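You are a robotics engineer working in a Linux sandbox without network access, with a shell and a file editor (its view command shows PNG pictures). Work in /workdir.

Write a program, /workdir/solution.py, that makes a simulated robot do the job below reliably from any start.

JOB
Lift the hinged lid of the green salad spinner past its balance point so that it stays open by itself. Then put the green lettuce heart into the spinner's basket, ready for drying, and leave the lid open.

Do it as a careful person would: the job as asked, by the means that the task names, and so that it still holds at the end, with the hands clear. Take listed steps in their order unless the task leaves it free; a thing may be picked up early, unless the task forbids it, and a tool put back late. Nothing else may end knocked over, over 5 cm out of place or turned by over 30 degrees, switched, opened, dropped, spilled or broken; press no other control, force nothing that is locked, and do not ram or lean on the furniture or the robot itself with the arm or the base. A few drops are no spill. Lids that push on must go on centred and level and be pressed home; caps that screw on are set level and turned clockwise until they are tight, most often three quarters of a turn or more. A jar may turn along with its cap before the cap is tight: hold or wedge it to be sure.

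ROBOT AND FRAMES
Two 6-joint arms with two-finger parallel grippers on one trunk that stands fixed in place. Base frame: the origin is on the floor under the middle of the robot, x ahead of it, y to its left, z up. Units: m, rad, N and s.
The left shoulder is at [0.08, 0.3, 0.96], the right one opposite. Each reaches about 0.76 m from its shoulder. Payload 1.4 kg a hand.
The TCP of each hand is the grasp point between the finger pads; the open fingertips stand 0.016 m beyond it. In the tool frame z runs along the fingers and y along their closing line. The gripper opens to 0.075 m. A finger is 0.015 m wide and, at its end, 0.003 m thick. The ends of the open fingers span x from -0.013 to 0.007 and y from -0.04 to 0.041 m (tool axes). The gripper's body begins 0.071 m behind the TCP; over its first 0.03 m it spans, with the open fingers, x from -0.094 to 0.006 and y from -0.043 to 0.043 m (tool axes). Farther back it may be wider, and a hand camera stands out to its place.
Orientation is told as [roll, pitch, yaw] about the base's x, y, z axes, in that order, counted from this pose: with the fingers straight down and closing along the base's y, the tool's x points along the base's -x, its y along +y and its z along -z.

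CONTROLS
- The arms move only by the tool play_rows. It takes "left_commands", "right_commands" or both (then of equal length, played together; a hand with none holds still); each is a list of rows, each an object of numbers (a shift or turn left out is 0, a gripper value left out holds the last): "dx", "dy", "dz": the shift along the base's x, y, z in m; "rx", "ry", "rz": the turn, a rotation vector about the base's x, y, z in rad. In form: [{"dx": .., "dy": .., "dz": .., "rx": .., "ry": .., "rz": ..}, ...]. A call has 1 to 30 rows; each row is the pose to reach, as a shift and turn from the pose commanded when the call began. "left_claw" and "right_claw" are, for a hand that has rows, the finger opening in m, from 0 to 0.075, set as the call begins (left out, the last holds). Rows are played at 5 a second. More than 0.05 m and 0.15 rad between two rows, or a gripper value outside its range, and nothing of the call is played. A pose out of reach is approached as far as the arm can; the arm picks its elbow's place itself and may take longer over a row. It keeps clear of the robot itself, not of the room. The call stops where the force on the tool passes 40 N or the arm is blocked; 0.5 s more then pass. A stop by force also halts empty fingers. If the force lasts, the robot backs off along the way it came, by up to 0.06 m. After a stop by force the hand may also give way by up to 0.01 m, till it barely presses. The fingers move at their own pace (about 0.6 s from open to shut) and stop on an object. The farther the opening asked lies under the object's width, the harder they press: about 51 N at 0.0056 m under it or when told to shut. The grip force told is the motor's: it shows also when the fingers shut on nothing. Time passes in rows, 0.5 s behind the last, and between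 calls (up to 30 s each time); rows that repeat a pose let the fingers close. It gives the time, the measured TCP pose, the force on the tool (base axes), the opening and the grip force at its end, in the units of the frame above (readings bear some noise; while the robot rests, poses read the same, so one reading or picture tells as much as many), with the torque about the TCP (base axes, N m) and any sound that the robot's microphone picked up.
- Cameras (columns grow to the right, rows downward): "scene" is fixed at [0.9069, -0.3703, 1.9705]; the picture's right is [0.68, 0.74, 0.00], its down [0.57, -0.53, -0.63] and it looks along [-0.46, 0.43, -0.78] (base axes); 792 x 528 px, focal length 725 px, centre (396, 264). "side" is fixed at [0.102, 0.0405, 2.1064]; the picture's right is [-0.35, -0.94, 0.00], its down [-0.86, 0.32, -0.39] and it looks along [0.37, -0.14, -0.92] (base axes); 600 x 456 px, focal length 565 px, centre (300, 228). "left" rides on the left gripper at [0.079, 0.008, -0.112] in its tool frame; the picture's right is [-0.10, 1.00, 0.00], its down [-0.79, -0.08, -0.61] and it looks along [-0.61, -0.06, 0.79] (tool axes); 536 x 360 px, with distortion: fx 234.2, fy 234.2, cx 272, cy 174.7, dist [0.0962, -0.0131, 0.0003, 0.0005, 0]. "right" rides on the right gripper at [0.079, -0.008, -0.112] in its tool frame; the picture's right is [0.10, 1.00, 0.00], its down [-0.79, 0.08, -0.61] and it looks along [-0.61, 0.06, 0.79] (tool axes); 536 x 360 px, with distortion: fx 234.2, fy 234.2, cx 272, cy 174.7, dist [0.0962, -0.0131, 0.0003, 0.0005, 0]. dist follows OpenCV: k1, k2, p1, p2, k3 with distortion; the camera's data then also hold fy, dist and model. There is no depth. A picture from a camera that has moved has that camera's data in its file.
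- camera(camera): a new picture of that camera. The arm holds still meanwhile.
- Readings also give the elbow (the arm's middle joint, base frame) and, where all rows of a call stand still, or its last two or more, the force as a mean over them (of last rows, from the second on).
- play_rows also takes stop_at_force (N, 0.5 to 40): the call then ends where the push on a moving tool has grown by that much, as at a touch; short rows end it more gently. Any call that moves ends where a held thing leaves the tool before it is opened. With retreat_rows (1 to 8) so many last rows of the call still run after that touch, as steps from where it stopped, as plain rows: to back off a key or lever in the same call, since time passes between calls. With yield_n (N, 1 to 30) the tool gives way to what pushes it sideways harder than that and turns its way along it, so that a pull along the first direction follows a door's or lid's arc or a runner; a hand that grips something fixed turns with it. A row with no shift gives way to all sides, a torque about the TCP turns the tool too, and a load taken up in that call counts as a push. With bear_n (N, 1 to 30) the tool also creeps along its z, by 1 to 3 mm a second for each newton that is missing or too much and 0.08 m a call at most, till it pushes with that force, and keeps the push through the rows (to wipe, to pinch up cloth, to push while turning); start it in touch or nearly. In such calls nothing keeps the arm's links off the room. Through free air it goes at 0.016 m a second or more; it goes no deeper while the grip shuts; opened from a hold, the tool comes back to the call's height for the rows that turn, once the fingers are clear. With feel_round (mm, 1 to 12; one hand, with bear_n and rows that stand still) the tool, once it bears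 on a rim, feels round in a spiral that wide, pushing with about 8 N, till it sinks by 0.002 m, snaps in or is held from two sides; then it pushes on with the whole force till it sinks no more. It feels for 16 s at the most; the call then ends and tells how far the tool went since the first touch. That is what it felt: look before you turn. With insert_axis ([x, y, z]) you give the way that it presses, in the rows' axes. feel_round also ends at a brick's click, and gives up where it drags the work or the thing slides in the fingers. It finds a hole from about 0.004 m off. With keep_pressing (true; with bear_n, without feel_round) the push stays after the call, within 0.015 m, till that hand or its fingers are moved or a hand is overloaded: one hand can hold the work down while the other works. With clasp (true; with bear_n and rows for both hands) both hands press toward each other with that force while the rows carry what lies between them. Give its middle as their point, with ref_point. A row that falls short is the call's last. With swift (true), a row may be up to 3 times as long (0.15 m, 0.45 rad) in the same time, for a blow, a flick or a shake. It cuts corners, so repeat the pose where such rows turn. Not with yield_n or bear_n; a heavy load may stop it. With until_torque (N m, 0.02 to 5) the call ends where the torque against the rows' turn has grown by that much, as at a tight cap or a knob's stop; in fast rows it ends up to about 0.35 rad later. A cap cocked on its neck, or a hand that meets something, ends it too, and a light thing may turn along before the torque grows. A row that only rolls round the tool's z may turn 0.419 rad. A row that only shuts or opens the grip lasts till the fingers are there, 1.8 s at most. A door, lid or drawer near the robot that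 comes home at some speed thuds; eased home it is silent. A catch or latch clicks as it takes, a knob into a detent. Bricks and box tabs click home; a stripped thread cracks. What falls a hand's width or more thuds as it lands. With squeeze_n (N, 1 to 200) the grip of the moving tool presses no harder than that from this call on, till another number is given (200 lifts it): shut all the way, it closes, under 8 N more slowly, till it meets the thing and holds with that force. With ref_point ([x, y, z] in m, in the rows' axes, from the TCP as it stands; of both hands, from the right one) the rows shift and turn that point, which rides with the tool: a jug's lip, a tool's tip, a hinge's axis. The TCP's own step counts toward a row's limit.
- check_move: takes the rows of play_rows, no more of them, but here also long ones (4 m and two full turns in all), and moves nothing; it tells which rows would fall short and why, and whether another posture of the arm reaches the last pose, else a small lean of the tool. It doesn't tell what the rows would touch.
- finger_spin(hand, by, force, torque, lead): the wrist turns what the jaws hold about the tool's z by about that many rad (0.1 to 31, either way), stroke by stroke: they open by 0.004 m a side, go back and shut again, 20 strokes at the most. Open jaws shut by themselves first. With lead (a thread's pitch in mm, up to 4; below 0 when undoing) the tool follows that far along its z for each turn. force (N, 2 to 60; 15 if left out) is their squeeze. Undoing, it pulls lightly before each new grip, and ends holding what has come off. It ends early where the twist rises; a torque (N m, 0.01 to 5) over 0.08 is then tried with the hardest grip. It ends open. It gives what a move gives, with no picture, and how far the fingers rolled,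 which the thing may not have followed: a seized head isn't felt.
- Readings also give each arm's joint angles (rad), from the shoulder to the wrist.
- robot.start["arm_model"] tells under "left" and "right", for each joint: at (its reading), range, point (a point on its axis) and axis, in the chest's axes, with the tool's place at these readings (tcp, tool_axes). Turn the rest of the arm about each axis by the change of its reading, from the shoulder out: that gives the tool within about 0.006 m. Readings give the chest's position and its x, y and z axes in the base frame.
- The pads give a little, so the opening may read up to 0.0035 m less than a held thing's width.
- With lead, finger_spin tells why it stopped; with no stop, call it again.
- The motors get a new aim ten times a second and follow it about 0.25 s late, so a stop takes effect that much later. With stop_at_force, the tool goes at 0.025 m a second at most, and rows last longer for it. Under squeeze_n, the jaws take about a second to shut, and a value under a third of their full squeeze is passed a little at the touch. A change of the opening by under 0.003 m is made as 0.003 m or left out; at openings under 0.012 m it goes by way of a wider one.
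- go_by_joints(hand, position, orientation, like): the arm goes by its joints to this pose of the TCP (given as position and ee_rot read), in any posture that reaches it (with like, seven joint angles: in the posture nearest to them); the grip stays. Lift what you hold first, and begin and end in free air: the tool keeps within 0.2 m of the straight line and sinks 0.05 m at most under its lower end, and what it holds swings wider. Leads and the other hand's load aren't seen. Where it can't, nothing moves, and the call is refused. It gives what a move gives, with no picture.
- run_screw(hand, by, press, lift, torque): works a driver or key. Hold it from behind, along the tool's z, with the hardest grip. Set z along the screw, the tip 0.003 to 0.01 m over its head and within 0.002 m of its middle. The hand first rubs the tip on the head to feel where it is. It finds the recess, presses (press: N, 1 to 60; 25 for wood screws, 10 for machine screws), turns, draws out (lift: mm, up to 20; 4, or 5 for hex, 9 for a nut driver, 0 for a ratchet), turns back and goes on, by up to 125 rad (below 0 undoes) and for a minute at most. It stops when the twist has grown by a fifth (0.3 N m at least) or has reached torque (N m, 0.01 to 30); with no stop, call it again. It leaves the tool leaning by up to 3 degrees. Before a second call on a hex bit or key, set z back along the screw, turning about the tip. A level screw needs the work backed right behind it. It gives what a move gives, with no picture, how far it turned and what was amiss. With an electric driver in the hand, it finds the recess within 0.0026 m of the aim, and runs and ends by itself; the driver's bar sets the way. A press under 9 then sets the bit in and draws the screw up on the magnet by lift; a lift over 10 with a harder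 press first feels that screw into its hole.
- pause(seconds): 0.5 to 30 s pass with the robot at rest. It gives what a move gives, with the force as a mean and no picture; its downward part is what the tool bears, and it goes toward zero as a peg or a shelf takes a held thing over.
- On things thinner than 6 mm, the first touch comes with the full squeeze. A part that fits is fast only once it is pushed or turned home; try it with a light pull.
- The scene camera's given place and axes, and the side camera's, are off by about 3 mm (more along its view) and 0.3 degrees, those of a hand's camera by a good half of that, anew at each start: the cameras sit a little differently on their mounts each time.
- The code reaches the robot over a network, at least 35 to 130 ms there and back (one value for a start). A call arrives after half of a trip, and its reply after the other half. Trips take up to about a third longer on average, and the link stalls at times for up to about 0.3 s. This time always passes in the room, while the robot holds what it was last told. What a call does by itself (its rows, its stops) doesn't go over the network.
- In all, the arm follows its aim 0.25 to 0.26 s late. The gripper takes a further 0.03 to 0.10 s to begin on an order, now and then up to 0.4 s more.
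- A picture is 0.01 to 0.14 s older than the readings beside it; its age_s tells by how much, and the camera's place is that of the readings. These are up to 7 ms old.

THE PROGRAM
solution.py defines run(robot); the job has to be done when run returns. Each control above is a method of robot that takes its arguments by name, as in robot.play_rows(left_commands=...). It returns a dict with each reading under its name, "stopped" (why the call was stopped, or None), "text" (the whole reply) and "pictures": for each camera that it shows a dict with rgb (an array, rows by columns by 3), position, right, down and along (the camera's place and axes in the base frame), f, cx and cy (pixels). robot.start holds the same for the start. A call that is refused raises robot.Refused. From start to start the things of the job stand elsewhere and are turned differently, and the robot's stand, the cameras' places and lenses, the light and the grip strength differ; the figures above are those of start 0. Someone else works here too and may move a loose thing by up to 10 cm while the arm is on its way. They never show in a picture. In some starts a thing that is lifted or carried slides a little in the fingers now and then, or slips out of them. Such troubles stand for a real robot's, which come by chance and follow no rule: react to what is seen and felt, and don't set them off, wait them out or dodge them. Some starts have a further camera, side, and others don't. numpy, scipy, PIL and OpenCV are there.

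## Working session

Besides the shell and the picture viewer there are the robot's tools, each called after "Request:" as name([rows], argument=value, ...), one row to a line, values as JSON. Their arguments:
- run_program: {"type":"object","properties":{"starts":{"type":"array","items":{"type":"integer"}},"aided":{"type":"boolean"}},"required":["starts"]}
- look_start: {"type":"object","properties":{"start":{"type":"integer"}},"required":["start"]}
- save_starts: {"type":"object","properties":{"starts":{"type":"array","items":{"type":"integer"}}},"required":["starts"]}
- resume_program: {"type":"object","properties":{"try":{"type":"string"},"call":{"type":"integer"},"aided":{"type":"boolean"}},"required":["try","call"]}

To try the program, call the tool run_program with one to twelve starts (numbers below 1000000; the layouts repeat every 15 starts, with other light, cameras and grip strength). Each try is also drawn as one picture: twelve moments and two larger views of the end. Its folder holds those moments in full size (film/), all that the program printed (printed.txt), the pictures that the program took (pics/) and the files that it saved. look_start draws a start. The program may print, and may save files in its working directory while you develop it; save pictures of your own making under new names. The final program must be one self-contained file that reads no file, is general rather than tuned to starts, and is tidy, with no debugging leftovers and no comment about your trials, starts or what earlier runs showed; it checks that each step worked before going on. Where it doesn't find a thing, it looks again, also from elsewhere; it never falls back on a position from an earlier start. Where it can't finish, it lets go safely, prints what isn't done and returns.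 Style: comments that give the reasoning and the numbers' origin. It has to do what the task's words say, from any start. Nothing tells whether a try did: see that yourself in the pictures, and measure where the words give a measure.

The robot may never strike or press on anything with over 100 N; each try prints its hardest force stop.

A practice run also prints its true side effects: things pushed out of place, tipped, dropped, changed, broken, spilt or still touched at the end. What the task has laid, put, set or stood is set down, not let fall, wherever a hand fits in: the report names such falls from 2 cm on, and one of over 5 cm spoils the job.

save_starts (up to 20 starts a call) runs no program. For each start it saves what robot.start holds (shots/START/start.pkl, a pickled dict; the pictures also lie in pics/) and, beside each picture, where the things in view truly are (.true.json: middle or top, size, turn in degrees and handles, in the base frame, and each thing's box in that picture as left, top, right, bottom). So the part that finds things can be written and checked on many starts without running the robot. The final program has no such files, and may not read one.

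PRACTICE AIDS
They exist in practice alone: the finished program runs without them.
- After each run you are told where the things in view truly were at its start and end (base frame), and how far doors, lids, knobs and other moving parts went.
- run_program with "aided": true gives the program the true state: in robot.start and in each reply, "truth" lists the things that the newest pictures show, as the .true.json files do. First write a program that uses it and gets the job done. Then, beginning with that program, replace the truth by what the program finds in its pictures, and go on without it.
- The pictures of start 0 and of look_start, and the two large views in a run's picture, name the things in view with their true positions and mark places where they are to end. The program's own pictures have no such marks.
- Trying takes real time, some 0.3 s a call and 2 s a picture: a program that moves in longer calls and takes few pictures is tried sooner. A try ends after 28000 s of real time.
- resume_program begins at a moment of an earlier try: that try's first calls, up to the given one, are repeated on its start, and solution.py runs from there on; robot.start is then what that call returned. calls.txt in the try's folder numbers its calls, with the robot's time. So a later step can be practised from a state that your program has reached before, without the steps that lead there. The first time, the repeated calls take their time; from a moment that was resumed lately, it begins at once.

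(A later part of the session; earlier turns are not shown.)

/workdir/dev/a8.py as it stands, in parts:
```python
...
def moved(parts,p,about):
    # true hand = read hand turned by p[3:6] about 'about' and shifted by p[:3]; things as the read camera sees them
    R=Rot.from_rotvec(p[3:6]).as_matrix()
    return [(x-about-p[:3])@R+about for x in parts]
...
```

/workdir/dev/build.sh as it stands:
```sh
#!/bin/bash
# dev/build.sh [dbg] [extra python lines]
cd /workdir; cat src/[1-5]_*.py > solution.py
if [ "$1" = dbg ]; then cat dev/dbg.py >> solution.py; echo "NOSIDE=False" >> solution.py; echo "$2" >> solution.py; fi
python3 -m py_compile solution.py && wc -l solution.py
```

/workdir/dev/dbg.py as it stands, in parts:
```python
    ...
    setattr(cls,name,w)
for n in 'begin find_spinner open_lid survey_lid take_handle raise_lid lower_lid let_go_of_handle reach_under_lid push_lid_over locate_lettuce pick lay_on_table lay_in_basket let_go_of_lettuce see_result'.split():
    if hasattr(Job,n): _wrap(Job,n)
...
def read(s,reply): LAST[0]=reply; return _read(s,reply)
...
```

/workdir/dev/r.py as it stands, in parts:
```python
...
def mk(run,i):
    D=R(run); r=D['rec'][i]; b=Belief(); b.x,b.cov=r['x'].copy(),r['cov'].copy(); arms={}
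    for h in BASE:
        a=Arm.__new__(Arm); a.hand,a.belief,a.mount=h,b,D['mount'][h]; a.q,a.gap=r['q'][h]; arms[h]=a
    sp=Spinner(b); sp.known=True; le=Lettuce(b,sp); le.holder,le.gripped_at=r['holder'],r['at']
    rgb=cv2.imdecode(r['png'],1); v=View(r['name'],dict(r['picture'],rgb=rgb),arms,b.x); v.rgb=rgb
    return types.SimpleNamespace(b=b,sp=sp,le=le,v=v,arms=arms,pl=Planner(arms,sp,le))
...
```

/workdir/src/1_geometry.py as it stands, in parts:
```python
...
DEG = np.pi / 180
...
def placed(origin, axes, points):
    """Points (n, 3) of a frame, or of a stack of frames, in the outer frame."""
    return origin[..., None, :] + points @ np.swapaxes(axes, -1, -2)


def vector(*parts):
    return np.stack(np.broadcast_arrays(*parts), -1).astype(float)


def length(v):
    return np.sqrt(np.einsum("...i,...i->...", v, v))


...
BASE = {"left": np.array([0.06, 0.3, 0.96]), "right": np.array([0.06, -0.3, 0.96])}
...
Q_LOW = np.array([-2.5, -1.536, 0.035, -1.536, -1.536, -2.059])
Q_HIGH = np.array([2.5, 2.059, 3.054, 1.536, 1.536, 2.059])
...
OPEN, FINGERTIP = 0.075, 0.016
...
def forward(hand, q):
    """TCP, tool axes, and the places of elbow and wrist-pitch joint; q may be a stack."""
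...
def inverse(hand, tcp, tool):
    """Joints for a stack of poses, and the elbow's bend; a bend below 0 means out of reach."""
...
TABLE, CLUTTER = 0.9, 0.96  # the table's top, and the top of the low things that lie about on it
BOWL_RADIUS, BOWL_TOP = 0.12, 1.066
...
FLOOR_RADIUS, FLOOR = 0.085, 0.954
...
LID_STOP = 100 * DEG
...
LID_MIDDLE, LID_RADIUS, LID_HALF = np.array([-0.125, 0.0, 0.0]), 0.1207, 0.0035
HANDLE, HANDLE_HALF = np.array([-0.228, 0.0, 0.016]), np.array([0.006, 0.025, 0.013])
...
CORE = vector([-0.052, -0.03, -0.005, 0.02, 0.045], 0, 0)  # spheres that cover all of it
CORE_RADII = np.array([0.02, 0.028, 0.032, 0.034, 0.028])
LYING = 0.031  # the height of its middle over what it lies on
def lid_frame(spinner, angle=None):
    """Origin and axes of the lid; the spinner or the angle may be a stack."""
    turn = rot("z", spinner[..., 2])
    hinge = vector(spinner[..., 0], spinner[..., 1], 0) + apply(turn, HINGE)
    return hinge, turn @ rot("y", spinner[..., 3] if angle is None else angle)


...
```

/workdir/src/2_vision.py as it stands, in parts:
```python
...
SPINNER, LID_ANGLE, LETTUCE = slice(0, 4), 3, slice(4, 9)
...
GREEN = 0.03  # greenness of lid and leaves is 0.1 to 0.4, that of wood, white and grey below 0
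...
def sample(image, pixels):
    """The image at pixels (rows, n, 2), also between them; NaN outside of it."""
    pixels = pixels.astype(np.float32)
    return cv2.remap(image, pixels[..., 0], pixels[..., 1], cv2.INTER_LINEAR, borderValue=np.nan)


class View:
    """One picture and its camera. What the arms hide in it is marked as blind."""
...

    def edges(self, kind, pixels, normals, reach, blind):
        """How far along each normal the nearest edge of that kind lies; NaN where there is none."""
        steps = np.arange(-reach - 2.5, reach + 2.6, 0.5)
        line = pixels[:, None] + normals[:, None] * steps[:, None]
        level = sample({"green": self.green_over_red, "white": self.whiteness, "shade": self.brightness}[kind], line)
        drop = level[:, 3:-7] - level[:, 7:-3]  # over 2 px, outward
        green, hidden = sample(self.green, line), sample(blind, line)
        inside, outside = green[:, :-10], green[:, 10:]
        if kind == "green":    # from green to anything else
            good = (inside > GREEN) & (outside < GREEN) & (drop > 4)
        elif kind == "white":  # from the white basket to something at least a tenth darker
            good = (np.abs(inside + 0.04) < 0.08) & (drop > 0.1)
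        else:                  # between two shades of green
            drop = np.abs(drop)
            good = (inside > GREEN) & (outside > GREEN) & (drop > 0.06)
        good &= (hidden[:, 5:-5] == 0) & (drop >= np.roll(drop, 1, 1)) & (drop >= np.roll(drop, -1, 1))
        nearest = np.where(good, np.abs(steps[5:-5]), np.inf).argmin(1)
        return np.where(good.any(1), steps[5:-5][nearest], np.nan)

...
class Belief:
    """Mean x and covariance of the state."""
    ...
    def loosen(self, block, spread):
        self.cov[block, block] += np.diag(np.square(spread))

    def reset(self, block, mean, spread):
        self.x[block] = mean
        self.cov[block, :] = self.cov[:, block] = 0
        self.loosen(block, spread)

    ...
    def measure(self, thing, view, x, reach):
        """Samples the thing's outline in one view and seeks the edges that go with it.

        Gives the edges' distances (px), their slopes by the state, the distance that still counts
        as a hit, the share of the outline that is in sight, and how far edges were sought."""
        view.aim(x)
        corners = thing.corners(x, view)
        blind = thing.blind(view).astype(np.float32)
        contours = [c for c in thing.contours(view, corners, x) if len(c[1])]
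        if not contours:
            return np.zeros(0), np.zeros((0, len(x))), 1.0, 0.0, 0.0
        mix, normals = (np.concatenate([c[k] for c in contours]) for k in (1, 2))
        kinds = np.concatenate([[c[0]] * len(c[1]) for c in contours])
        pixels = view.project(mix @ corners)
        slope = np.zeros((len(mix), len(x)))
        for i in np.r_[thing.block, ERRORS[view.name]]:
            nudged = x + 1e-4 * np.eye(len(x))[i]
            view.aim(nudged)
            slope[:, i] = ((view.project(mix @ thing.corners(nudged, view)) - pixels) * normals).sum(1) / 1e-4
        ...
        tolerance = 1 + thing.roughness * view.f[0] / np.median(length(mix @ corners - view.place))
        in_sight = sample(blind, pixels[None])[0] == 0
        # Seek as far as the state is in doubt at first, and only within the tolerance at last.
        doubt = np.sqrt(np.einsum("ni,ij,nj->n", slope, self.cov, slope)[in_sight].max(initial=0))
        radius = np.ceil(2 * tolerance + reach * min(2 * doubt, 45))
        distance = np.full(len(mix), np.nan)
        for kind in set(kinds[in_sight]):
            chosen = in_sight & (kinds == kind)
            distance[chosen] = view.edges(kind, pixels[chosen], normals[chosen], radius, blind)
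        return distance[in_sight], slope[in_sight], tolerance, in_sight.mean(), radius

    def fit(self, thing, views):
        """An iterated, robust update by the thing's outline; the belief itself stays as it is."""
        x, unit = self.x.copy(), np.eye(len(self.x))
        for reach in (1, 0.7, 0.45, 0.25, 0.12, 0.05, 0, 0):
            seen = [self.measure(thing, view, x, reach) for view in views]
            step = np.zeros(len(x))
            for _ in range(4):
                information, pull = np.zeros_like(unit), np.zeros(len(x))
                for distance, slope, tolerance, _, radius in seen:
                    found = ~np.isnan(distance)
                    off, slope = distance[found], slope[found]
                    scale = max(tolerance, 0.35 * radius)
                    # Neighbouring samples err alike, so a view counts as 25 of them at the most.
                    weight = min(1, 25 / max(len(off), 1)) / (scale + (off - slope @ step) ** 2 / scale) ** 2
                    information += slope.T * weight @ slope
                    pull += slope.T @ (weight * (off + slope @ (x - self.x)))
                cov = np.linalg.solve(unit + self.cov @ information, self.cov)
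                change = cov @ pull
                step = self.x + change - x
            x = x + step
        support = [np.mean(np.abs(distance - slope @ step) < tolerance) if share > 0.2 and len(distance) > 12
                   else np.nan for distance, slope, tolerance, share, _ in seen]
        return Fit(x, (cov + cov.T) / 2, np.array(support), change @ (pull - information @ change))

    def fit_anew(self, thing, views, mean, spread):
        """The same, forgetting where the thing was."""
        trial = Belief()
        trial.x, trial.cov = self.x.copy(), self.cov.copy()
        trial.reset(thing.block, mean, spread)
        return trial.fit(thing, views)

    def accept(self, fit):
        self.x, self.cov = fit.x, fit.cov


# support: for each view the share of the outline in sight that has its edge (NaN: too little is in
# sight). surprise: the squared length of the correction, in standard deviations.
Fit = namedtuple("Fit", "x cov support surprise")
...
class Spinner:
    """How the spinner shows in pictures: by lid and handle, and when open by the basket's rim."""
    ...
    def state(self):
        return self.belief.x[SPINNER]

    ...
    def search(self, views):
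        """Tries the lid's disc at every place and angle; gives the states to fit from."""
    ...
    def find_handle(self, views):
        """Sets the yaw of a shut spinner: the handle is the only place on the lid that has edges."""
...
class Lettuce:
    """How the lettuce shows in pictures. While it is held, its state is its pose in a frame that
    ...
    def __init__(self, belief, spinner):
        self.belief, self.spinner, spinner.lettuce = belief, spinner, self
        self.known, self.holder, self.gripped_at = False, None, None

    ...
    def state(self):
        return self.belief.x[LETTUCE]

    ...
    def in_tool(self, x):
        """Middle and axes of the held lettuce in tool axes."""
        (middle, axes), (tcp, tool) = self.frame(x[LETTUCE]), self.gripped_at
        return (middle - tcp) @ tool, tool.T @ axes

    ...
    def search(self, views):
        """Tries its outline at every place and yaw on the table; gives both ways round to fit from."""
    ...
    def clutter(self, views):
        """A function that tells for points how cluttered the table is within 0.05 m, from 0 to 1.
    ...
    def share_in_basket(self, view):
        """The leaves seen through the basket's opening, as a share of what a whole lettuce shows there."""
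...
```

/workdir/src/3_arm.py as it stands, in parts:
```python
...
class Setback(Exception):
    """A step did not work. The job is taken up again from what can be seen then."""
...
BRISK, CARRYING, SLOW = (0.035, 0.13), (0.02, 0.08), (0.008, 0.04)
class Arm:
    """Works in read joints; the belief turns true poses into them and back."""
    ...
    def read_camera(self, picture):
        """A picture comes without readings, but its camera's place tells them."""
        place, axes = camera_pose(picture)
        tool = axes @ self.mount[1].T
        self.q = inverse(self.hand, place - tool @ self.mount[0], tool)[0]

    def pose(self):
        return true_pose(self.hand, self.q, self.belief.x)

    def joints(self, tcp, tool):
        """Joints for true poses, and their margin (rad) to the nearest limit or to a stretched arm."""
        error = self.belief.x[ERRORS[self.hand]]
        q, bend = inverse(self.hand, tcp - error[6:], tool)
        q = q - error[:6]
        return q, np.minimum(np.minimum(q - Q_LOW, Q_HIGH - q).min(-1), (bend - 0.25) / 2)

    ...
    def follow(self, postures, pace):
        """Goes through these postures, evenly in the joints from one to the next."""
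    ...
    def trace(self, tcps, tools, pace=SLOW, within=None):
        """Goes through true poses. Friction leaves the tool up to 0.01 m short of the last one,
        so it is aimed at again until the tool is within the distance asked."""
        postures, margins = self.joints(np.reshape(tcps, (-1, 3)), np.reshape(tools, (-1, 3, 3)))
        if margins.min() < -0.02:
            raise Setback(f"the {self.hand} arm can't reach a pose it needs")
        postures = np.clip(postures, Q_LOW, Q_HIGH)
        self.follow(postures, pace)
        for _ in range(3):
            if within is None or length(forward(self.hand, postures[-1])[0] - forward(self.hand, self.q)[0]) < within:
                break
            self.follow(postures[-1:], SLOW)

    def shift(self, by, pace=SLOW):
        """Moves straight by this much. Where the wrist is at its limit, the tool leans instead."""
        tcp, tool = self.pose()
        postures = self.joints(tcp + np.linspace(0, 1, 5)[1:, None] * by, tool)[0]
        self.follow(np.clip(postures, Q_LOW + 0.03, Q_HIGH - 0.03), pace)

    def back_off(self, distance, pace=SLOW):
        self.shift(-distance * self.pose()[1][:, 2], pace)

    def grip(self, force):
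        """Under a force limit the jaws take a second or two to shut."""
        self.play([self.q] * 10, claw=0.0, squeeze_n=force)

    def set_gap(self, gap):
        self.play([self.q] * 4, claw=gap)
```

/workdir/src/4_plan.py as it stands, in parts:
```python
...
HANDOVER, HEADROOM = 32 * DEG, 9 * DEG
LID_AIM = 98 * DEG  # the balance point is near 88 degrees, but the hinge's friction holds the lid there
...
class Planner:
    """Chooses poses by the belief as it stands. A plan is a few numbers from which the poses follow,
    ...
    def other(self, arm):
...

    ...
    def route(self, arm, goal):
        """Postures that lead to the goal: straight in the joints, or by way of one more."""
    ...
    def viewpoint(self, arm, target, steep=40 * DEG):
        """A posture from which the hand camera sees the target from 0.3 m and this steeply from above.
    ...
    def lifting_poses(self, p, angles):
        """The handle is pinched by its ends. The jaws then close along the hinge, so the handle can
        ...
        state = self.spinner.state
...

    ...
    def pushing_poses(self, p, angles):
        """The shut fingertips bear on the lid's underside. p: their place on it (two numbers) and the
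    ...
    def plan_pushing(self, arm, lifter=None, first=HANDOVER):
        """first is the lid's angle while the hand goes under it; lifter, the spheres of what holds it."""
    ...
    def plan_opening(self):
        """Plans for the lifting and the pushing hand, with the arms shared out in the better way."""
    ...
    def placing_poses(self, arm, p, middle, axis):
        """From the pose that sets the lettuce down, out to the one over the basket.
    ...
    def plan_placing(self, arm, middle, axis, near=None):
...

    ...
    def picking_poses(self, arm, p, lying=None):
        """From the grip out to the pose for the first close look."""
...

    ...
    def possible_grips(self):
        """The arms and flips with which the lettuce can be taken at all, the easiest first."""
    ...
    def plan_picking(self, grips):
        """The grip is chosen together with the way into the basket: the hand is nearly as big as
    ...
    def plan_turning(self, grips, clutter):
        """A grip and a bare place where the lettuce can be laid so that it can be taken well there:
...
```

View /workdir/view/m.png

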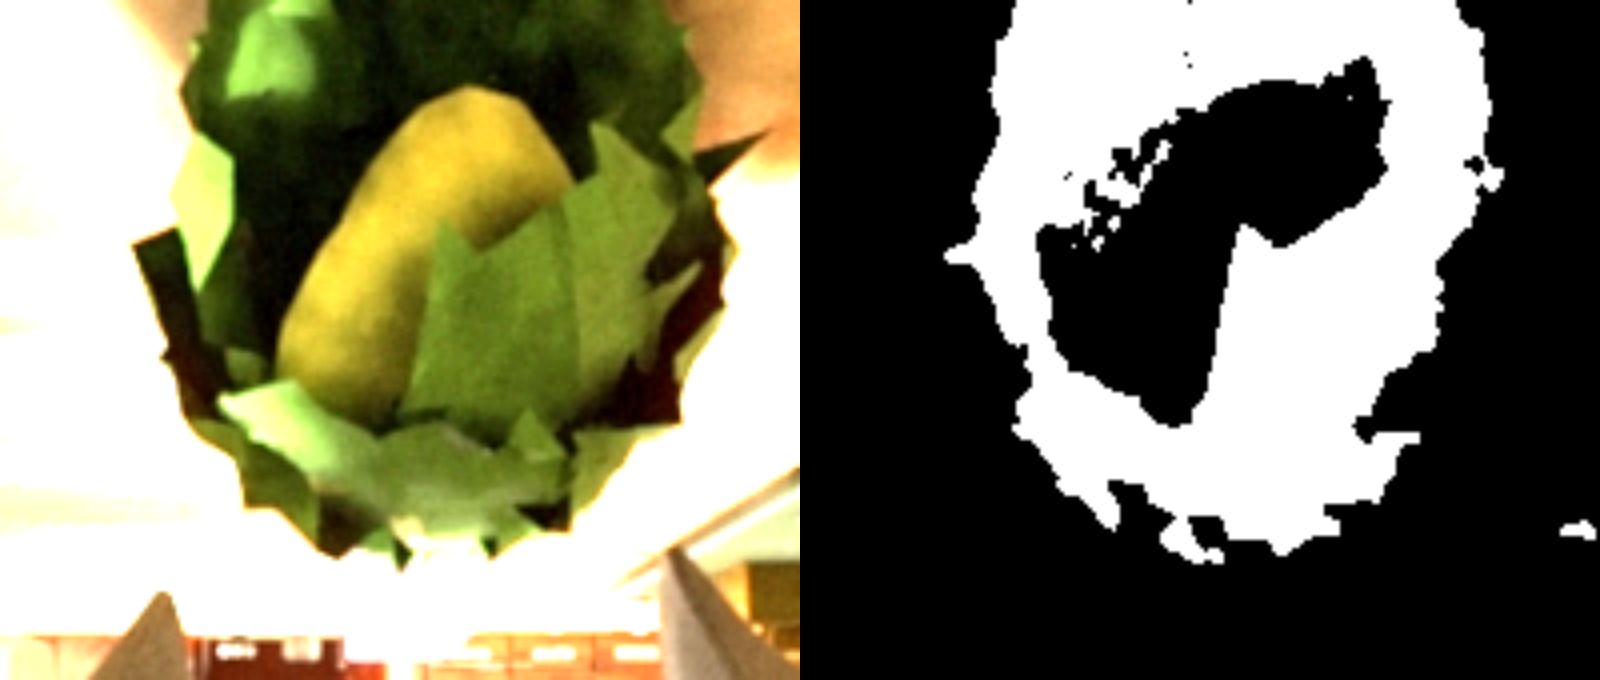

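```bash
cd /workdir/dev; cat > d2.py <<'EOF'
from r import *
m=mk('007_start0',8); a=m.arms['right']; print(a.q, a.joints(*a.pose())[1], inverse('right',*forward('right',a.q)[:2])[1]); print(a.pose())
m=mk('007_start3',15); a=m.arms['left']; print(a.q, a.joints(*a.pose())[1], inverse('left',*forward('left',a.q)[:2])[1]); print(a.pose())
EOF
python3 d2.py; cd ..; ls runs/007_start0; sed -n 28,48p runs/007_start0/calls.txt | cut -c1-330; tail -12 runs/007_start3/log.txt | cut -c1-200
```

```text
[ 0.475  0.818  0.938 -0.745 -0.165 -0.957] 0.22451898477366905 0.6974394308307527
(array([0.675, 0.021, 1.252]), array([[-0.009, -0.548,  0.837],
       [ 0.906,  0.35 ,  0.239],
       [-0.424,  0.76 ,  0.493]]))
[-0.454  0.731  0.991 -0.583  0.228  0.949] 0.2534599916165121 0.7512336979686869
(array([0.675, 0.004, 1.252]), array([[ 0.036,  0.444,  0.895],
       [-0.86 ,  0.47 , -0.199],
       [-0.509, -0.763,  0.399]]))
calls.txt
film
film.png
fits
log.txt
pics
printed.txt
rec.pkl
solution.py
28 41.4 s play_rows
29 42.9 s play_rows
30 44.3 s play_rows
31 48.5 s play_rows
32 54.8 s play_rows
33 56.0 s play_rows
34 57.1 s play_rows
35 58.3 s play_rows
36 58.3 s camera
37 58.4 s camera
38 58.4 s camera
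39 59.9 s play_rows
40 61.9 s play_rows
41 66.6 s play_rows
42 66.7 s camera
43 66.7 s camera
44 67.1 s camera
45 67.1 s camera
46 69.8 s play_rows
47 69.8 s camera
48 78.1 s play_rows
push_lid_over ['']
    play l 30 t 105.9 at [0.671 0.006 1.255] err [-6.6  2.3 17.1] 1.9deg gap 0.0 F [-11.0, 5.4, -3.3]  
    play l 3 t 107.1 at [0.673 0.005 1.254] err [-4.3  1.5 16.2] 2.4deg gap 0.0 F [-6.5, 3.9, 0.3]  
    play l 3 t 108.3 at [0.674 0.005 1.254] err [-4.   1.4 15.8] 2.5deg gap 0.0 F [0.5, -0.7, 3.2]  
    play l 3 t 109.4 at [0.675 0.005 1.252] err [-2.8  1.1 14.5] 2.4deg gap 0.0 F [-5.0, 2.7, 2.8]  
  fit 16 salad s [('left', 15), ('scene', 16), ('side', 17)] sup [ nan 0.69 0.84] sur 1 [548.2   0.9   0.3  97. ] d [ 0.1 -0.1 -1.6  0. ]  hand [ 0.8 -0.8  1.6] off [ 0.1  0.1  0.3 -0.  -1.  -3.4]
    play l 3 t 111.0 at [0.64  0.01  1.164] err [ 19.8  -6.9 -63.2] 9.0deg gap 0.0 F [8.1, -3.0, 1.2]  
    play l 4 t 112.9 at [0.64  0.01  1.165] err [-0.5 -0.2  0.7] 0.3deg gap 0.075 F [3.9, -1.0, 0.2]  
  !! push_lid_over the lid didn't follow the push
  !! open_lid the lid didn't follow the push
begin []
    play l 19 t 117.3 at [0.264 0.402 1.192] err [-1.5  2.3  5.6] 0.6deg gap 0.075 F [0.4, -2.5, -3.8]  
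```

```bash
cd /workdir; cat > solution.py <<'EOF'
import numpy as np
def run(robot):
    s=robot.start
    print({k:s[k] for k in s if k.startswith('right')})
    print(robot.check_move(right_commands=[{"dz":-0.02},{"dz":-0.04},{"dz":-0.06}])['text'][:600])
    for row in ({"dz":-0.015},{"dz":-0.015},{"dx":-0.01},{"dx":-0.01},{"dz":0.015},{"dz":-0.015}):
        r=robot.play_rows(right_commands=[row]*2)
        print(row,r['right_position'],r['right_joint angles'],r['right_force'],r['right_ft_torque'],r['stopped'])
    print(r['text'][:500])
EOF
```

```text
(no output)
```

Request:
resume_program(try="007_start0", call=32)

```text
start 0: the program ran to its end; ended at 61 s after 7 calls; force stops 0; side effects: none; picture: runs/008_start0/film.png
truly, at the start (base frame, m): salad spinner lid middle [0.545, 0.05, 1.072], turned to -0.0 degrees (shut 0.0, open 100.0); lettuce heart middle [0.53, 0.252, 0.931], turned -172.0 degrees; felt waxing pad middle [0.374, 0.42, 0.925], turned 97.0 degrees; market tray middle [0.5, -0.45, 0.93], turned 90.0 degrees; spinner basket middle [0.55, 0.05, 0.986], turned to 0.0 degrees (shut 0.0, open 360.0); salad spinner middle [0.55, 0.035, 0.983], turned -90.0 degrees; comfrey packet middle [0.58, 0.57, 0.909], turned 86.0 degrees; salad spinner crank middle [0.55, -0.145, 0.977], turned to 0.0 degrees (shut 0.0, open 360.0)
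truly, at the end (base frame, m): salad spinner lid middle [0.685, 0.05, 1.201], turned to 94.4 degrees (shut 0.0, open 100.0); lettuce heart middle [0.53, 0.252, 0.931], turned -172.0 degrees; spinner basket top [0.55, 0.05, 0.954], turned -90.0 degrees; bottle capper lever middle [0.803, -0.07, 1.244], turned to -0.0 degrees (shut 0.0, open 53.0); spinner basket middle [0.55, 0.05, 0.986], turned to -0.0 degrees (shut 0.0, open 360.0); salad spinner middle [0.55, 0.035, 0.983], turned -90.0 degrees; felt waxing pad middle [0.374, 0.42, 0.925], turned 97.0 degrees; salad spinner crank middle [0.55, -0.145, 0.977], turned to -0.0 degrees (shut 0.0, open 360.0); cider bottle middle [0.76, -0.24, 0.988], turned 92.0 degrees; jar wiping rag middle [0.903, 0.117, 0.901], its own corners [[0.823, 0.218, 0.901], [0.802, 0.043, 0.901], [0.978, 0.02, 0.901], [0.999, 0.196, 0.901]], 100% lying open; cider bottle middle [0.85, -0.24, 0.988], turned 102.0 degrees; rough soap blank middle [0.81, 0.27, 0.915], turned 85.0 degrees; rough soap blank middle [0.88, 0.27, 0.915], turned 97.0 degrees
truly, parts that move: salad spinner lid turns from 0 (shut) to 100 (open) degrees: -0 at the start, -0 to 94.4 on the way, 94.4 at the end; spinner basket turns from 0 (shut) to 360 (open) degrees: 0 at the start, 0 to 0 on the way, -0 at the end; salad spinner crank turns from 0 (shut) to 360 (open) degrees: 0 at the start, 0 to 0 on the way, -0 at the end; bottle capper lever turns from 0 (shut) to 53 (open) degrees: -0 at the start, -0 to -0 on the way, -0 at the end; spinner basket turns from 0 (shut) to 360 (open) degrees: -0 at the start, -0 to -0 on the way, -0 at the end
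{'right_position': [0.6635, 0.0201, 1.2646], 'right_ee_rot': [2.184, -0.433, -1.576], 'right_force': [-10.5, -5.2, -2.4], 'right_ft_torque': [-0.01, 0.0, 0.04], 'right_finger_gap': 0.0, 'right_grip_force': 38.8, 'right_joint angles': [0.475, 0.808, 0.0, 0.944, -0.74, 1.735, 0.955], 'right_elbow': [0.248, -0.2031, 1.1418], "right joints allow a turn about the tool's z of": [1.047, -2.793]}
every row is in reach
{'dz': -0.015} [0.6632, 0.0191, 1.256] [0.475, 0.812, 0.0, 0.988, -0.803, 1.733, 0.955] [3.9, 0.9, 2.0] [0.02, 0.04, 0.04] None
{'dz': -0.015} [0.662, 0.0196, 1.2459] [0.475, 0.813, 0.0, 1.031, -0.853, 1.733, 0.955] [2.9, 0.8, 2.5] [0.01, 0.04, 0.0] None
{'dx': -0.01} [0.6596, 0.0218, 1.2274] [0.482, 0.798, 0.0, 1.112, -0.897, 1.74, 0.949] [7.4, 3.2, 1.3] [0.03, -0.02, 0.07] None
{'dx': -0.01} [0.6549, 0.0233, 1.2141] [0.49, 0.764, 0.0, 1.187, -0.899, 1.751, 0.942] [7.7, 3.0, -0.5] [-0.04, 0.03, 0.04] None
{'dz': 0.015} [0.6542, 0.0231, 1.2266] [0.49, 0.754, 0.0, 1.154, -0.855, 1.751, 0.942] [-0.1, -1.9, -2.0] [0.01, -0.03, 0.05] None
{'dz': -0.015} [0.6524, 0.0221, 1.2202] [0.49, 0.754, 0.0, 1.189, -0.902, 1.751, 0.942] [5.6, 1.6, 0.9] [0.0, 0.03, 0.05] None
t: 60.6
left_position: [0.2643, 0.4028, 1.1895]
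left_ee_rot: [-0.002, -0.848, 0.459]
left_force: [1.2, 0.0, 1.8]
left_ft_torque: [0.03, -0.05, 0.05]
left_finger_gap: 0.0748
left_grip_force: 0.1
left_joint angles: [-0.473, -0.45, 0.0, 1.445, 1.3, 1.56, -0.009]
left_elbow: [-0.025, 0.2569, 1.198]
right_position: [0.6524, 0.0221, 1.2202]
right_ee_rot: [2.155, -0.449, -1.567]
right_force: [5.6, 1.6, 0.9]
right_ft_torque: [0.0, 0.03, 0.05]
right_finger_gap: 0.0
right_grip_force: 39.1
right_joint angl
```

```bash
cd /workdir
python3 - <<'EOF'
import re
def sub(f,a,b,n=1):
    s=open(f).read(); assert s.count(a)>=1,(f,a); open(f,'w').write(s.replace(a,b) if n==0 else s.replace(a,b,n))
V='src/2_vision.py'
sub(V,'''    def edges(self, kind, pixels, normals, reach, blind):
        """How far along each normal the nearest edge of that kind lies; NaN where there is none."""
        steps = np.arange(-reach - 2.5, reach + 2.6, 0.5)
        line = pixels[:, None] + normals[:, None] * steps[:, None]
        level = sample({"green": self.green_over_red, "white": self.whiteness, "shade": self.brightness}[kind], line)
        drop = level[:, 3:-7] - level[:, 7:-3]  # over 2 px, outward
        green, hidden = sample(self.green, line), sample(blind, line)
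        inside, outside = green[:, :-10], green[:, 10:]
        if kind == "green":    # from green to anything else
            good = (inside > GREEN) & (outside < GREEN) & (drop > 4)
''','''    def edges(self, kind, pixels, normals, reach, tolerance, blind):
        """How far along each normal the nearest edge of that kind lies; NaN where there is none."""
        steps = np.arange(-reach - 2.5, reach + 2.6, 0.5)
        line = pixels[:, None] + normals[:, None] * steps[:, None]
        level = sample({"green": self.green_over_red, "white": self.whiteness, "shade": self.brightness}[kind], line)
        drop = level[:, 3:-7] - level[:, 7:-3]  # over 2 px, outward
        green, hidden = sample(self.green, line), sample(blind, line)
        inside, outside = green[:, :-10], green[:, 10:]
        if kind == "green":    # from green to anything else; a shaded edge shows its colour only farther in
            deeper = sample(self.green, line[:, :-10] - tolerance * normals[:, None])
            good = (np.fmax(inside, deeper) > GREEN) & (outside < GREEN) & (drop > 4)
''')
sub(V,'''        Gives the edges' distances (px), their slopes by the state, the distance that still counts
        as a hit, the share of the outline that is in sight, and how far edges were sought."""''','''        Gives the edges' distances (px), their slopes by the state, the distance that still counts
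        as a hit, the number of hits that would be full support, and how far edges were sought."""''')
sub(V,"np.zeros((0, len(x))), 1.0, 0.0, 0.0","np.zeros((0, len(x))), 1.0, 1.0, 0.0")
sub(V,"normals[chosen], radius, blind)","normals[chosen], radius, tolerance, blind)")
sub(V,"        return distance[in_sight], slope[in_sight], tolerance, in_sight.mean(), radius","""        # A short piece of the outline proves little.
        full = max(in_sight.sum(), np.clip(len(mix) / 3, 15, 50))
        return distance[in_sight], slope[in_sight], tolerance, full, radius""")
sub(V,'''        support = [np.mean(np.abs(distance - slope @ step) < tolerance) if share > 0.2 and len(distance) > 12
                   else np.nan for distance, slope, tolerance, share, _ in seen]''','''        support = [np.sum(np.abs(distance - slope @ step) < tolerance) / full
                   for distance, slope, tolerance, full, _ in seen]''')
sub(V,'''# support: for each view the share of the outline in sight that has its edge (NaN: too little is in
# sight). surprise: the squared length of the correction, in standard deviations.''','''# support: for each view the share of the outline in sight that has its edge.
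# surprise: the squared length of the correction, in standard deviations.''')
sub(V,"self.known, self.holder, self.gripped_at = False, None, None","self.holder = self.gripped_at = None")
A='src/3_arm.py'
sub(A,'''        """Goes through true poses. Friction leaves the tool up to 0.01 m short of the last one,
        so it is aimed at again until the tool is within the distance asked."""''','''        """Goes through true poses. Friction leaves the tool up to 0.01 m short of the last one, so
        it is aimed at again until it is within the distance asked. Where aiming again gains nothing,
        the tool touches something, and more of it would only wind up the soft joints."""''')
sub(A,'''        for _ in range(3):
            if within is None or length(forward(self.hand, postures[-1])[0] - forward(self.hand, self.q)[0]) < within:
                break
            self.follow(postures[-1:], SLOW)
''','''        before = self.q + 1
        for _ in range(0 if within is None else 3):
            goal, now, then = forward(self.hand, np.array([postures[-1], self.q, before]))[0]
            if length(goal - now) < within or length(now - then) < 0.2 * length(goal - now):
                break
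            before = self.q
            self.follow(postures[-1:], SLOW)
''')
EOF
cat > src/5_job.py <<'EOF'


# ---------------------------------------------------------------- the job
HANDLE_SQUEEZE, LETTUCE_SQUEEZE = 20, 10  # N; the lettuce weighs about 1 N and is not to be bruised
LID_OPEN = 93 * DEG                       # clearly past the balance point
ATTEMPTS = 8


def believable(fit):
    """Outlines that are in place find 0.6 to 0.95 of their edges, misplaced ones under 0.3."""
    return fit.support.max() > 0.45 and fit.surprise < 30


class Job:
    def __init__(self, robot):
        self.robot, self.belief = robot, Belief()
        self.arms = {hand: Arm(robot, hand, self.belief) for hand in BASE}
        self.spinner = Spinner(self.belief)
        self.lettuce = Lettuce(self.belief, self.spinner)
        self.planner = Planner(self.arms, self.spinner, self.lettuce)
        self.fixed = [name for name in ("scene", "side") if name in robot.start["pictures"]]
        self.picked = None  # the plan of the last grip on the lettuce, and where it lay
        self.lettuce_in = False

    @property
    def lid_open(self):
        return self.spinner.known and self.spinner.state[3] > LID_OPEN

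    # Moving about
    def go(self, arm, goal):
        arm.follow(self.planner.route(arm, goal), CARRYING if self.lettuce.holder == arm.hand else BRISK)

    def go_to(self, arm, tcp, tool):
        goal, margin = arm.joints(tcp, tool)
        if margin < -0.02:
            raise Setback(f"the {arm.hand} arm can't reach a pose it needs")
        self.go(arm, np.clip(goal, Q_LOW, Q_HIGH))

    def free_arms(self):
        return [arm for arm in self.arms.values() if arm.hand != self.lettuce.holder]

    def rest(self, arm):
        """Drawn back, raised and turned outward, an arm is clear of the table and hides little.
        One that holds the lettuce stays over the table."""
        goal = np.array([0.45 * np.sign(BASE[arm.hand][1]), -0.45, 1.45, 1.3, 0, 0])
        if length(arm.q - goal) > 0.15 and arm in self.free_arms():
            self.go(arm, goal)

    def clear_hands(self):
        for arm in self.free_arms():
            low = CLUTTER + 0.06 - arm.pose()[0][2]
            if low > 0:  # a hand that hangs by the table's edge first goes straight up
                arm.shift(vector(0, 0, low), BRISK)
            self.rest(arm)

    # Looking
    def look(self, *cameras):
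        views = []
        for name in cameras:
            picture = self.robot.camera(camera=name)["pictures"][name]
            if name in self.arms:
                self.arms[name].read_camera(picture)
            views.append(View(name, picture, self.arms, self.belief.x))
        return views

    def look_at(self, arm, target, **how):
        self.rest(self.planner.other(arm))
        self.go(arm, self.planner.viewpoint(arm, target, **how))
        return self.look(arm.hand)

    def nearest_arm(self, point):
        return min(self.free_arms(), key=lambda arm: length(BASE[arm.hand][:2] - point[:2]))

    def update(self, fit):
        if believable(fit):
            self.belief.accept(fit)
        return believable(fit)

    def check(self, thing, views):
        """A hand's view tells where the thing is from that hand, and that it hasn't been moved.
        Where it shows too little, the fixed cameras can still vouch for the latter."""
        if not (self.update(self.belief.fit(thing, views))
                or self.update(self.belief.fit(thing, views + self.look(*self.fixed)))):
            raise Setback(f"the {thing.name} isn't where it was")

    def seek(self, thing, views):
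        """Searches these views for the thing, wherever it may be now."""
        fits = [self.belief.fit_anew(thing, views, *start) for start in thing.search(views)]
        fits = sorted(fits, key=lambda fit: -fit.support.sum())
        return any(self.update(fit) for fit in fits)

    def find(self, thing, height):
        """Looks with the fixed cameras, and failing that over the table with the hands'."""
        views = self.look(*self.fixed)
        spots = list(vector([0.55, 0.65, 0.47, 0.55, 0.55, 0.55], [0, 0.22, 0.22, -0.25, 0.45, -0.48], height))
        while not self.seek(thing, views):
            if not spots:
                raise Setback(f"the {thing.name} is nowhere to be seen")
            spot = spots.pop(0)
            views = self.look_at(self.nearest_arm(spot), spot)
        return views

    def find_spinner(self):
        self.spinner.known = False
        views = self.find(self.spinner, BOWL_TOP)
        if self.spinner.state[3] < 8 * DEG:
            self.spinner.find_handle(views)
            self.update(self.belief.fit(self.spinner, views))
        self.spinner.known = True

    def lid_moved(self, angle, doubt):
        """The spinner stands loose, so working its lid may also shift and turn it a little."""
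        self.belief.reset(slice(LID_ANGLE, LID_ANGLE + 1), angle, [doubt])
        self.belief.loosen(SPINNER, [0.003, 0.003, 1.5 * DEG, 0])

    # The lid
    def open_lid(self):
        if self.spinner.state[3] > HANDOVER - 5 * DEG:  # it stands ajar already, held by its hinge
            push = min((self.planner.plan_pushing(arm, first=self.spinner.state[3]) for arm in self.arms.values()),
                       key=lambda plan: plan.cost)
            self.survey_lid(push.arm)
            self.reach_under_lid(push)
        else:
            lift, push = self.planner.plan_opening()
            self.survey_lid(push.arm)
            self.survey_lid(lift.arm)
            self.take_handle(lift)
            try:
                self.raise_lid(lift)
                self.reach_under_lid(push)
            except Setback:
                self.lower_lid(lift)
                raise
            self.let_go_of_handle(lift.arm)
        self.push_lid_over(push)

    def survey_lid(self, arm):
        """This look shows the arm's error before the hand comes near."""
        hinge, axes = lid_frame(self.spinner.state)
        self.check(self.spinner, self.look_at(arm, hinge + axes @ LID_MIDDLE, steep=25 * DEG))

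    def handle_pose(self, lift, back=0.0):
        tcps, tools = self.planner.lifting_poses(lift.values, self.spinner.state[3:].clip(0))
        return tcps[0] - back * tools[0][:, 2], tools[0]

    def take_handle(self, lift):
        arm = lift.arm
        arm.open()
        self.go_to(arm, *self.handle_pose(lift, 0.06))
        self.check(self.spinner, self.look(arm.hand))
        try:
            arm.trace(*self.handle_pose(lift, 0.03), within=0.003)
            self.check(self.spinner, self.look(arm.hand))
            arm.trace(*self.handle_pose(lift), within=0.002)
            arm.grip(HANDLE_SQUEEZE)
            self.feel_handle(arm)
        except Setback:
            self.let_go_of_handle(arm)
            raise

    def feel_handle(self, arm):
        if abs(arm.gap - 2 * HANDLE_HALF[1]) > 0.005:
            raise Setback("the handle isn't between the fingers")

    def raise_lid(self, lift):
        lift.arm.trace(*self.planner.lifting_poses(lift.values, np.linspace(self.spinner.state[3], HANDOVER, 6)[1:]))
        self.lid_moved(HANDOVER - 2 * DEG, 3 * DEG)  # the arm sags under the lid
        self.feel_handle(lift.arm)

    def lower_lid(self, lift):
        """Rather than let it fall shut."""
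        try:
            if lift.arm.gap > HANDLE_HALF[1]:
                lift.arm.trace(*self.planner.lifting_poses(lift.values, np.linspace(self.spinner.state[3], 0, 6)))
        finally:
            self.lid_moved(0, 3 * DEG)
            self.let_go_of_handle(lift.arm)

    def let_go_of_handle(self, arm):
        arm.open()
        arm.back_off(0.07, CARRYING)
        self.rest(arm)

    def pushing_pose(self, push, below, back=0.0):
        """The pose with the fingertips this angle below the lid as it stands."""
        tcps, tools = self.planner.pushing_poses(push.values, self.spinner.state[3:] - below)
        return tcps[0] - back * tools[0][:, 2], tools[0]

    def reach_under_lid(self, push):
        """The fingertips stop just short of the lid: pushing a lid that is held would shove the spinner."""
        arm = push.arm
        arm.set_gap(0.0)
        self.go_to(arm, *self.pushing_pose(push, HEADROOM, 0.08))
        try:
            self.check(self.spinner, self.look(arm.hand))
            arm.trace(*self.pushing_pose(push, HEADROOM, 0.04), CARRYING)
            arm.trace(*self.pushing_pose(push, HEADROOM), CARRYING)
            self.check(self.spinner, self.look(arm.hand))
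            arm.trace(*self.pushing_pose(push, 2.5 * DEG), within=0.004)
        except Setback:
            self.leave_lid(arm)
            raise

    def leave_lid(self, arm):
        arm.back_off(0.06, CARRYING)
        arm.open()

    def push_lid_over(self, push):
        """The soft arm gives way to the hinge's friction; what the lid lacks is pushed for again."""
        arm, aim = push.arm, LID_AIM
        angles = np.arange(self.spinner.state[3], aim, 6 * DEG)[1:]
        try:
            for _ in range(3):
                arm.trace(*self.planner.pushing_poses(push.values, np.r_[angles, aim]))
                self.lid_moved(min(aim - 2 * DEG, LID_STOP), 4 * DEG)
                self.check(self.spinner, self.look(arm.hand, *self.fixed))
                if self.spinner.state[3] > LID_AIM - 2 * DEG:
                    break
                angles, aim = [], aim + min(LID_AIM - self.spinner.state[3], 5 * DEG)
        finally:
            self.leave_lid(arm)
        self.rest(arm)
        self.lid_moved(self.spinner.state[3], 2 * DEG)
        self.check(self.spinner, self.look(*self.fixed))
        if not self.lid_open:
            raise Setback("the lid doesn't stay open by itself")

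    # The lettuce
    def locate_lettuce(self):
        views = self.find(self.lettuce, TABLE + LYING)
        close = self.look_at(self.nearest_arm(self.lettuce.state), self.lettuce.state[:3])
        if not self.seek(self.lettuce, close):
            raise Setback("the lettuce doesn't show from close by")
        return close + views

    def take_lettuce(self):
        """If it lies so that no grip would suit the basket, it is first laid down another way round."""
        for turns_left in (2, 1, 0):
            views = self.locate_lettuce()
            grips = self.planner.possible_grips()
            plan = self.planner.plan_picking(grips)
            # A cost of 5 stands for about 0.008 m of room and a drop of 0.018 m.
            if plan.cost < 5 or not turns_left:
                break
            turn = self.planner.plan_turning(grips, self.lettuce.clutter(views))
            if turn.cost > plan.cost - 2:
                break
            self.pick(turn)
            self.lay_on_table(turn, vector(*turn.values[5:7], TABLE + LYING, turn.values[7], 0))
        self.pick(plan)

    def picking_pose(self, plan, step):
        tcps, tools = self.planner.picking_poses(plan.arm, plan.values[None])
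        return tcps[0, step], tools[0, step]

    def pick(self, plan):
        """The jaws open only 0.015 m wider than the lettuce, so the hand comes in with a look at each step."""
        arm = plan.arm
        self.rest(self.planner.other(arm))
        arm.open()
        self.go_to(arm, *self.picking_pose(plan, 3))
        try:
            for step in (2, 1, 0):
                self.belief.loosen(LETTUCE, [0.001, 0.001, 0, 2 * DEG, 0])
                self.check(self.lettuce, self.look(arm.hand))
                arm.trace(*self.picking_pose(plan, step), within=0.0025)
            arm.grip(LETTUCE_SQUEEZE)
            self.picked = plan, self.lettuce.state * (1, 1, 1, 1, 0)
            self.lettuce.holder, self.lettuce.gripped_at = arm.hand, arm.pose()
            self.feel_lettuce(arm)
        except Setback:
            arm.open()
            arm.back_off(0.06, CARRYING)
            raise
        arm.shift(vector(0, 0, 0.02))
        arm.shift(vector(0, 0, 0.05), CARRYING)
        self.feel_lettuce(arm)

    def feel_lettuce(self, arm):
        if not 0.035 < arm.gap < 0.0735:
            self.lettuce.holder = None
            raise Setback("the lettuce isn't between the fingers")

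    def see_in_hand(self, arm, views):
        """It may slide or swing between the fingers. Gives its middle and axis in tool axes."""
        self.feel_lettuce(arm)
        for slid in (1, 4):
            spread = slid * np.array([0.003, 0.003, 0.003, 4 * DEG, 6 * DEG])
            if self.update(self.belief.fit_anew(self.lettuce, views, self.lettuce.state, spread)):
                break
        middle, axes = self.lettuce.in_tool(self.belief.x)
        return middle, axes[:, 0]

    def let_go_of_lettuce(self, arm):
        arm.set_gap(min(arm.gap + 0.006, OPEN))  # it slides down between the jaws rather than falls
        self.lettuce.holder = None
        arm.open()

    def lay_on_table(self, plan, there):
        arm = plan.arm
        tcps, tools = (poses[0] for poses in self.planner.picking_poses(arm, plan.values[None], there))
        self.go(arm, np.clip(arm.joints(tcps[0] + (0, 0, 0.06), tools[0])[0], Q_LOW + 0.03, Q_HIGH - 0.03))
        self.see_in_hand(arm, self.look(arm.hand))
        core = placed(tcps[0], tools[0], placed(*self.lettuce.in_tool(self.belief.x), CORE))
        tcps = tcps + (0, 0, max(TABLE + LYING - CORE_RADII.max() - (core[:, 2] - CORE_RADII).min(), -0.005))
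        arm.trace(tcps[0], tools[0], within=0.003)
        self.let_go_of_lettuce(arm)
        arm.trace(tcps[1:], tools[1:], CARRYING)
        self.rest(arm)

    def put_back(self):
        if self.lettuce.holder:
            self.lay_on_table(*self.picked)

    def lay_in_basket(self):
        def poses():
            return (part[0] for part in self.planner.placing_poses(arm, plan.values[None], *held))

        arm = self.arms[self.lettuce.holder]
        held = self.see_in_hand(arm, self.look(arm.hand))
        plan = self.planner.plan_placing(arm, *held)
        tcps, tools = poses()
        self.go_to(arm, tcps[-1], tools[-1])
        reached = len(tcps) - 1
        try:
            for step in (3, 0):  # a look from above the basket, and one with the lettuce half way in
                views = self.look(arm.hand)
                held = self.see_in_hand(arm, views)
                self.check(self.spinner, views)
                plan = self.planner.plan_placing(arm, *held, near=plan)
                tcps, tools = poses()
                way, reached = np.arange(reached - 1, step - 1, -1), step
                arm.trace(tcps[way], tools[way], within=0.003)
                self.feel_lettuce(arm)
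            self.let_go_of_lettuce(arm)
        finally:
            if reached < len(tcps) - 1:
                arm.trace(tcps[reached + 1:], tools[reached + 1:])

    def look_into_basket(self):
        """From above: are there leaves in it, and is the lid still open?"""
        middle = vector(*self.spinner.state[:2], FLOOR + 2 * LYING)
        views = self.look_at(self.nearest_arm(middle), middle, steep=60 * DEG)
        self.lid_moved(self.spinner.state[3], 2 * DEG)
        self.check(self.spinner, views)
        self.lettuce_in = self.lettuce.share_in_basket(views[0]) > 0.25

    def do(self):
        """Does what is still to be done."""
        if self.lettuce.holder:
            self.feel_lettuce(self.arms[self.lettuce.holder])
        self.clear_hands()
        self.find_spinner()
        if not self.lid_open:
            self.put_back()
            self.open_lid()
        if self.picked and not self.lettuce.holder:  # it may have got into the basket already
            self.look_into_basket()
        if not self.lettuce_in:
            if not self.lettuce.holder:
                self.take_lettuce()
            self.lay_in_basket()
            self.look_into_basket()

    def leave(self):
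        for step in (self.put_back, self.clear_hands):
            try:
                step()
            except Setback as why:
                print(f"While leaving: {why}.")


def run(robot):
    job = Job(robot)
    for _ in range(ATTEMPTS):
        try:
            job.do()
        except Setback as why:
            print(f"Setback: {why}.")
        if job.lid_open and job.lettuce_in:
            break
    job.leave()
    print("The lid stands open." if job.lid_open else "Not done: the lid isn't seen to stand open.")
    print("The lettuce lies in the basket." if job.lettuce_in else "Not done: the lettuce isn't seen in the basket.")
EOF
cat >> src/3_arm.py <<'EOF'

    def open(self):
        if self.gap < OPEN - 0.002:
            self.set_gap(OPEN)
EOF
sed -i "s/'begin find_spinner/'clear_hands find_spinner/; s/let_go_of_lettuce see_result/let_go_of_lettuce look_into_basket put_back/" dev/dbg.py; dev/build.sh dbg "ATTEMPTS=3"
```

```text
1499 solution.py
```

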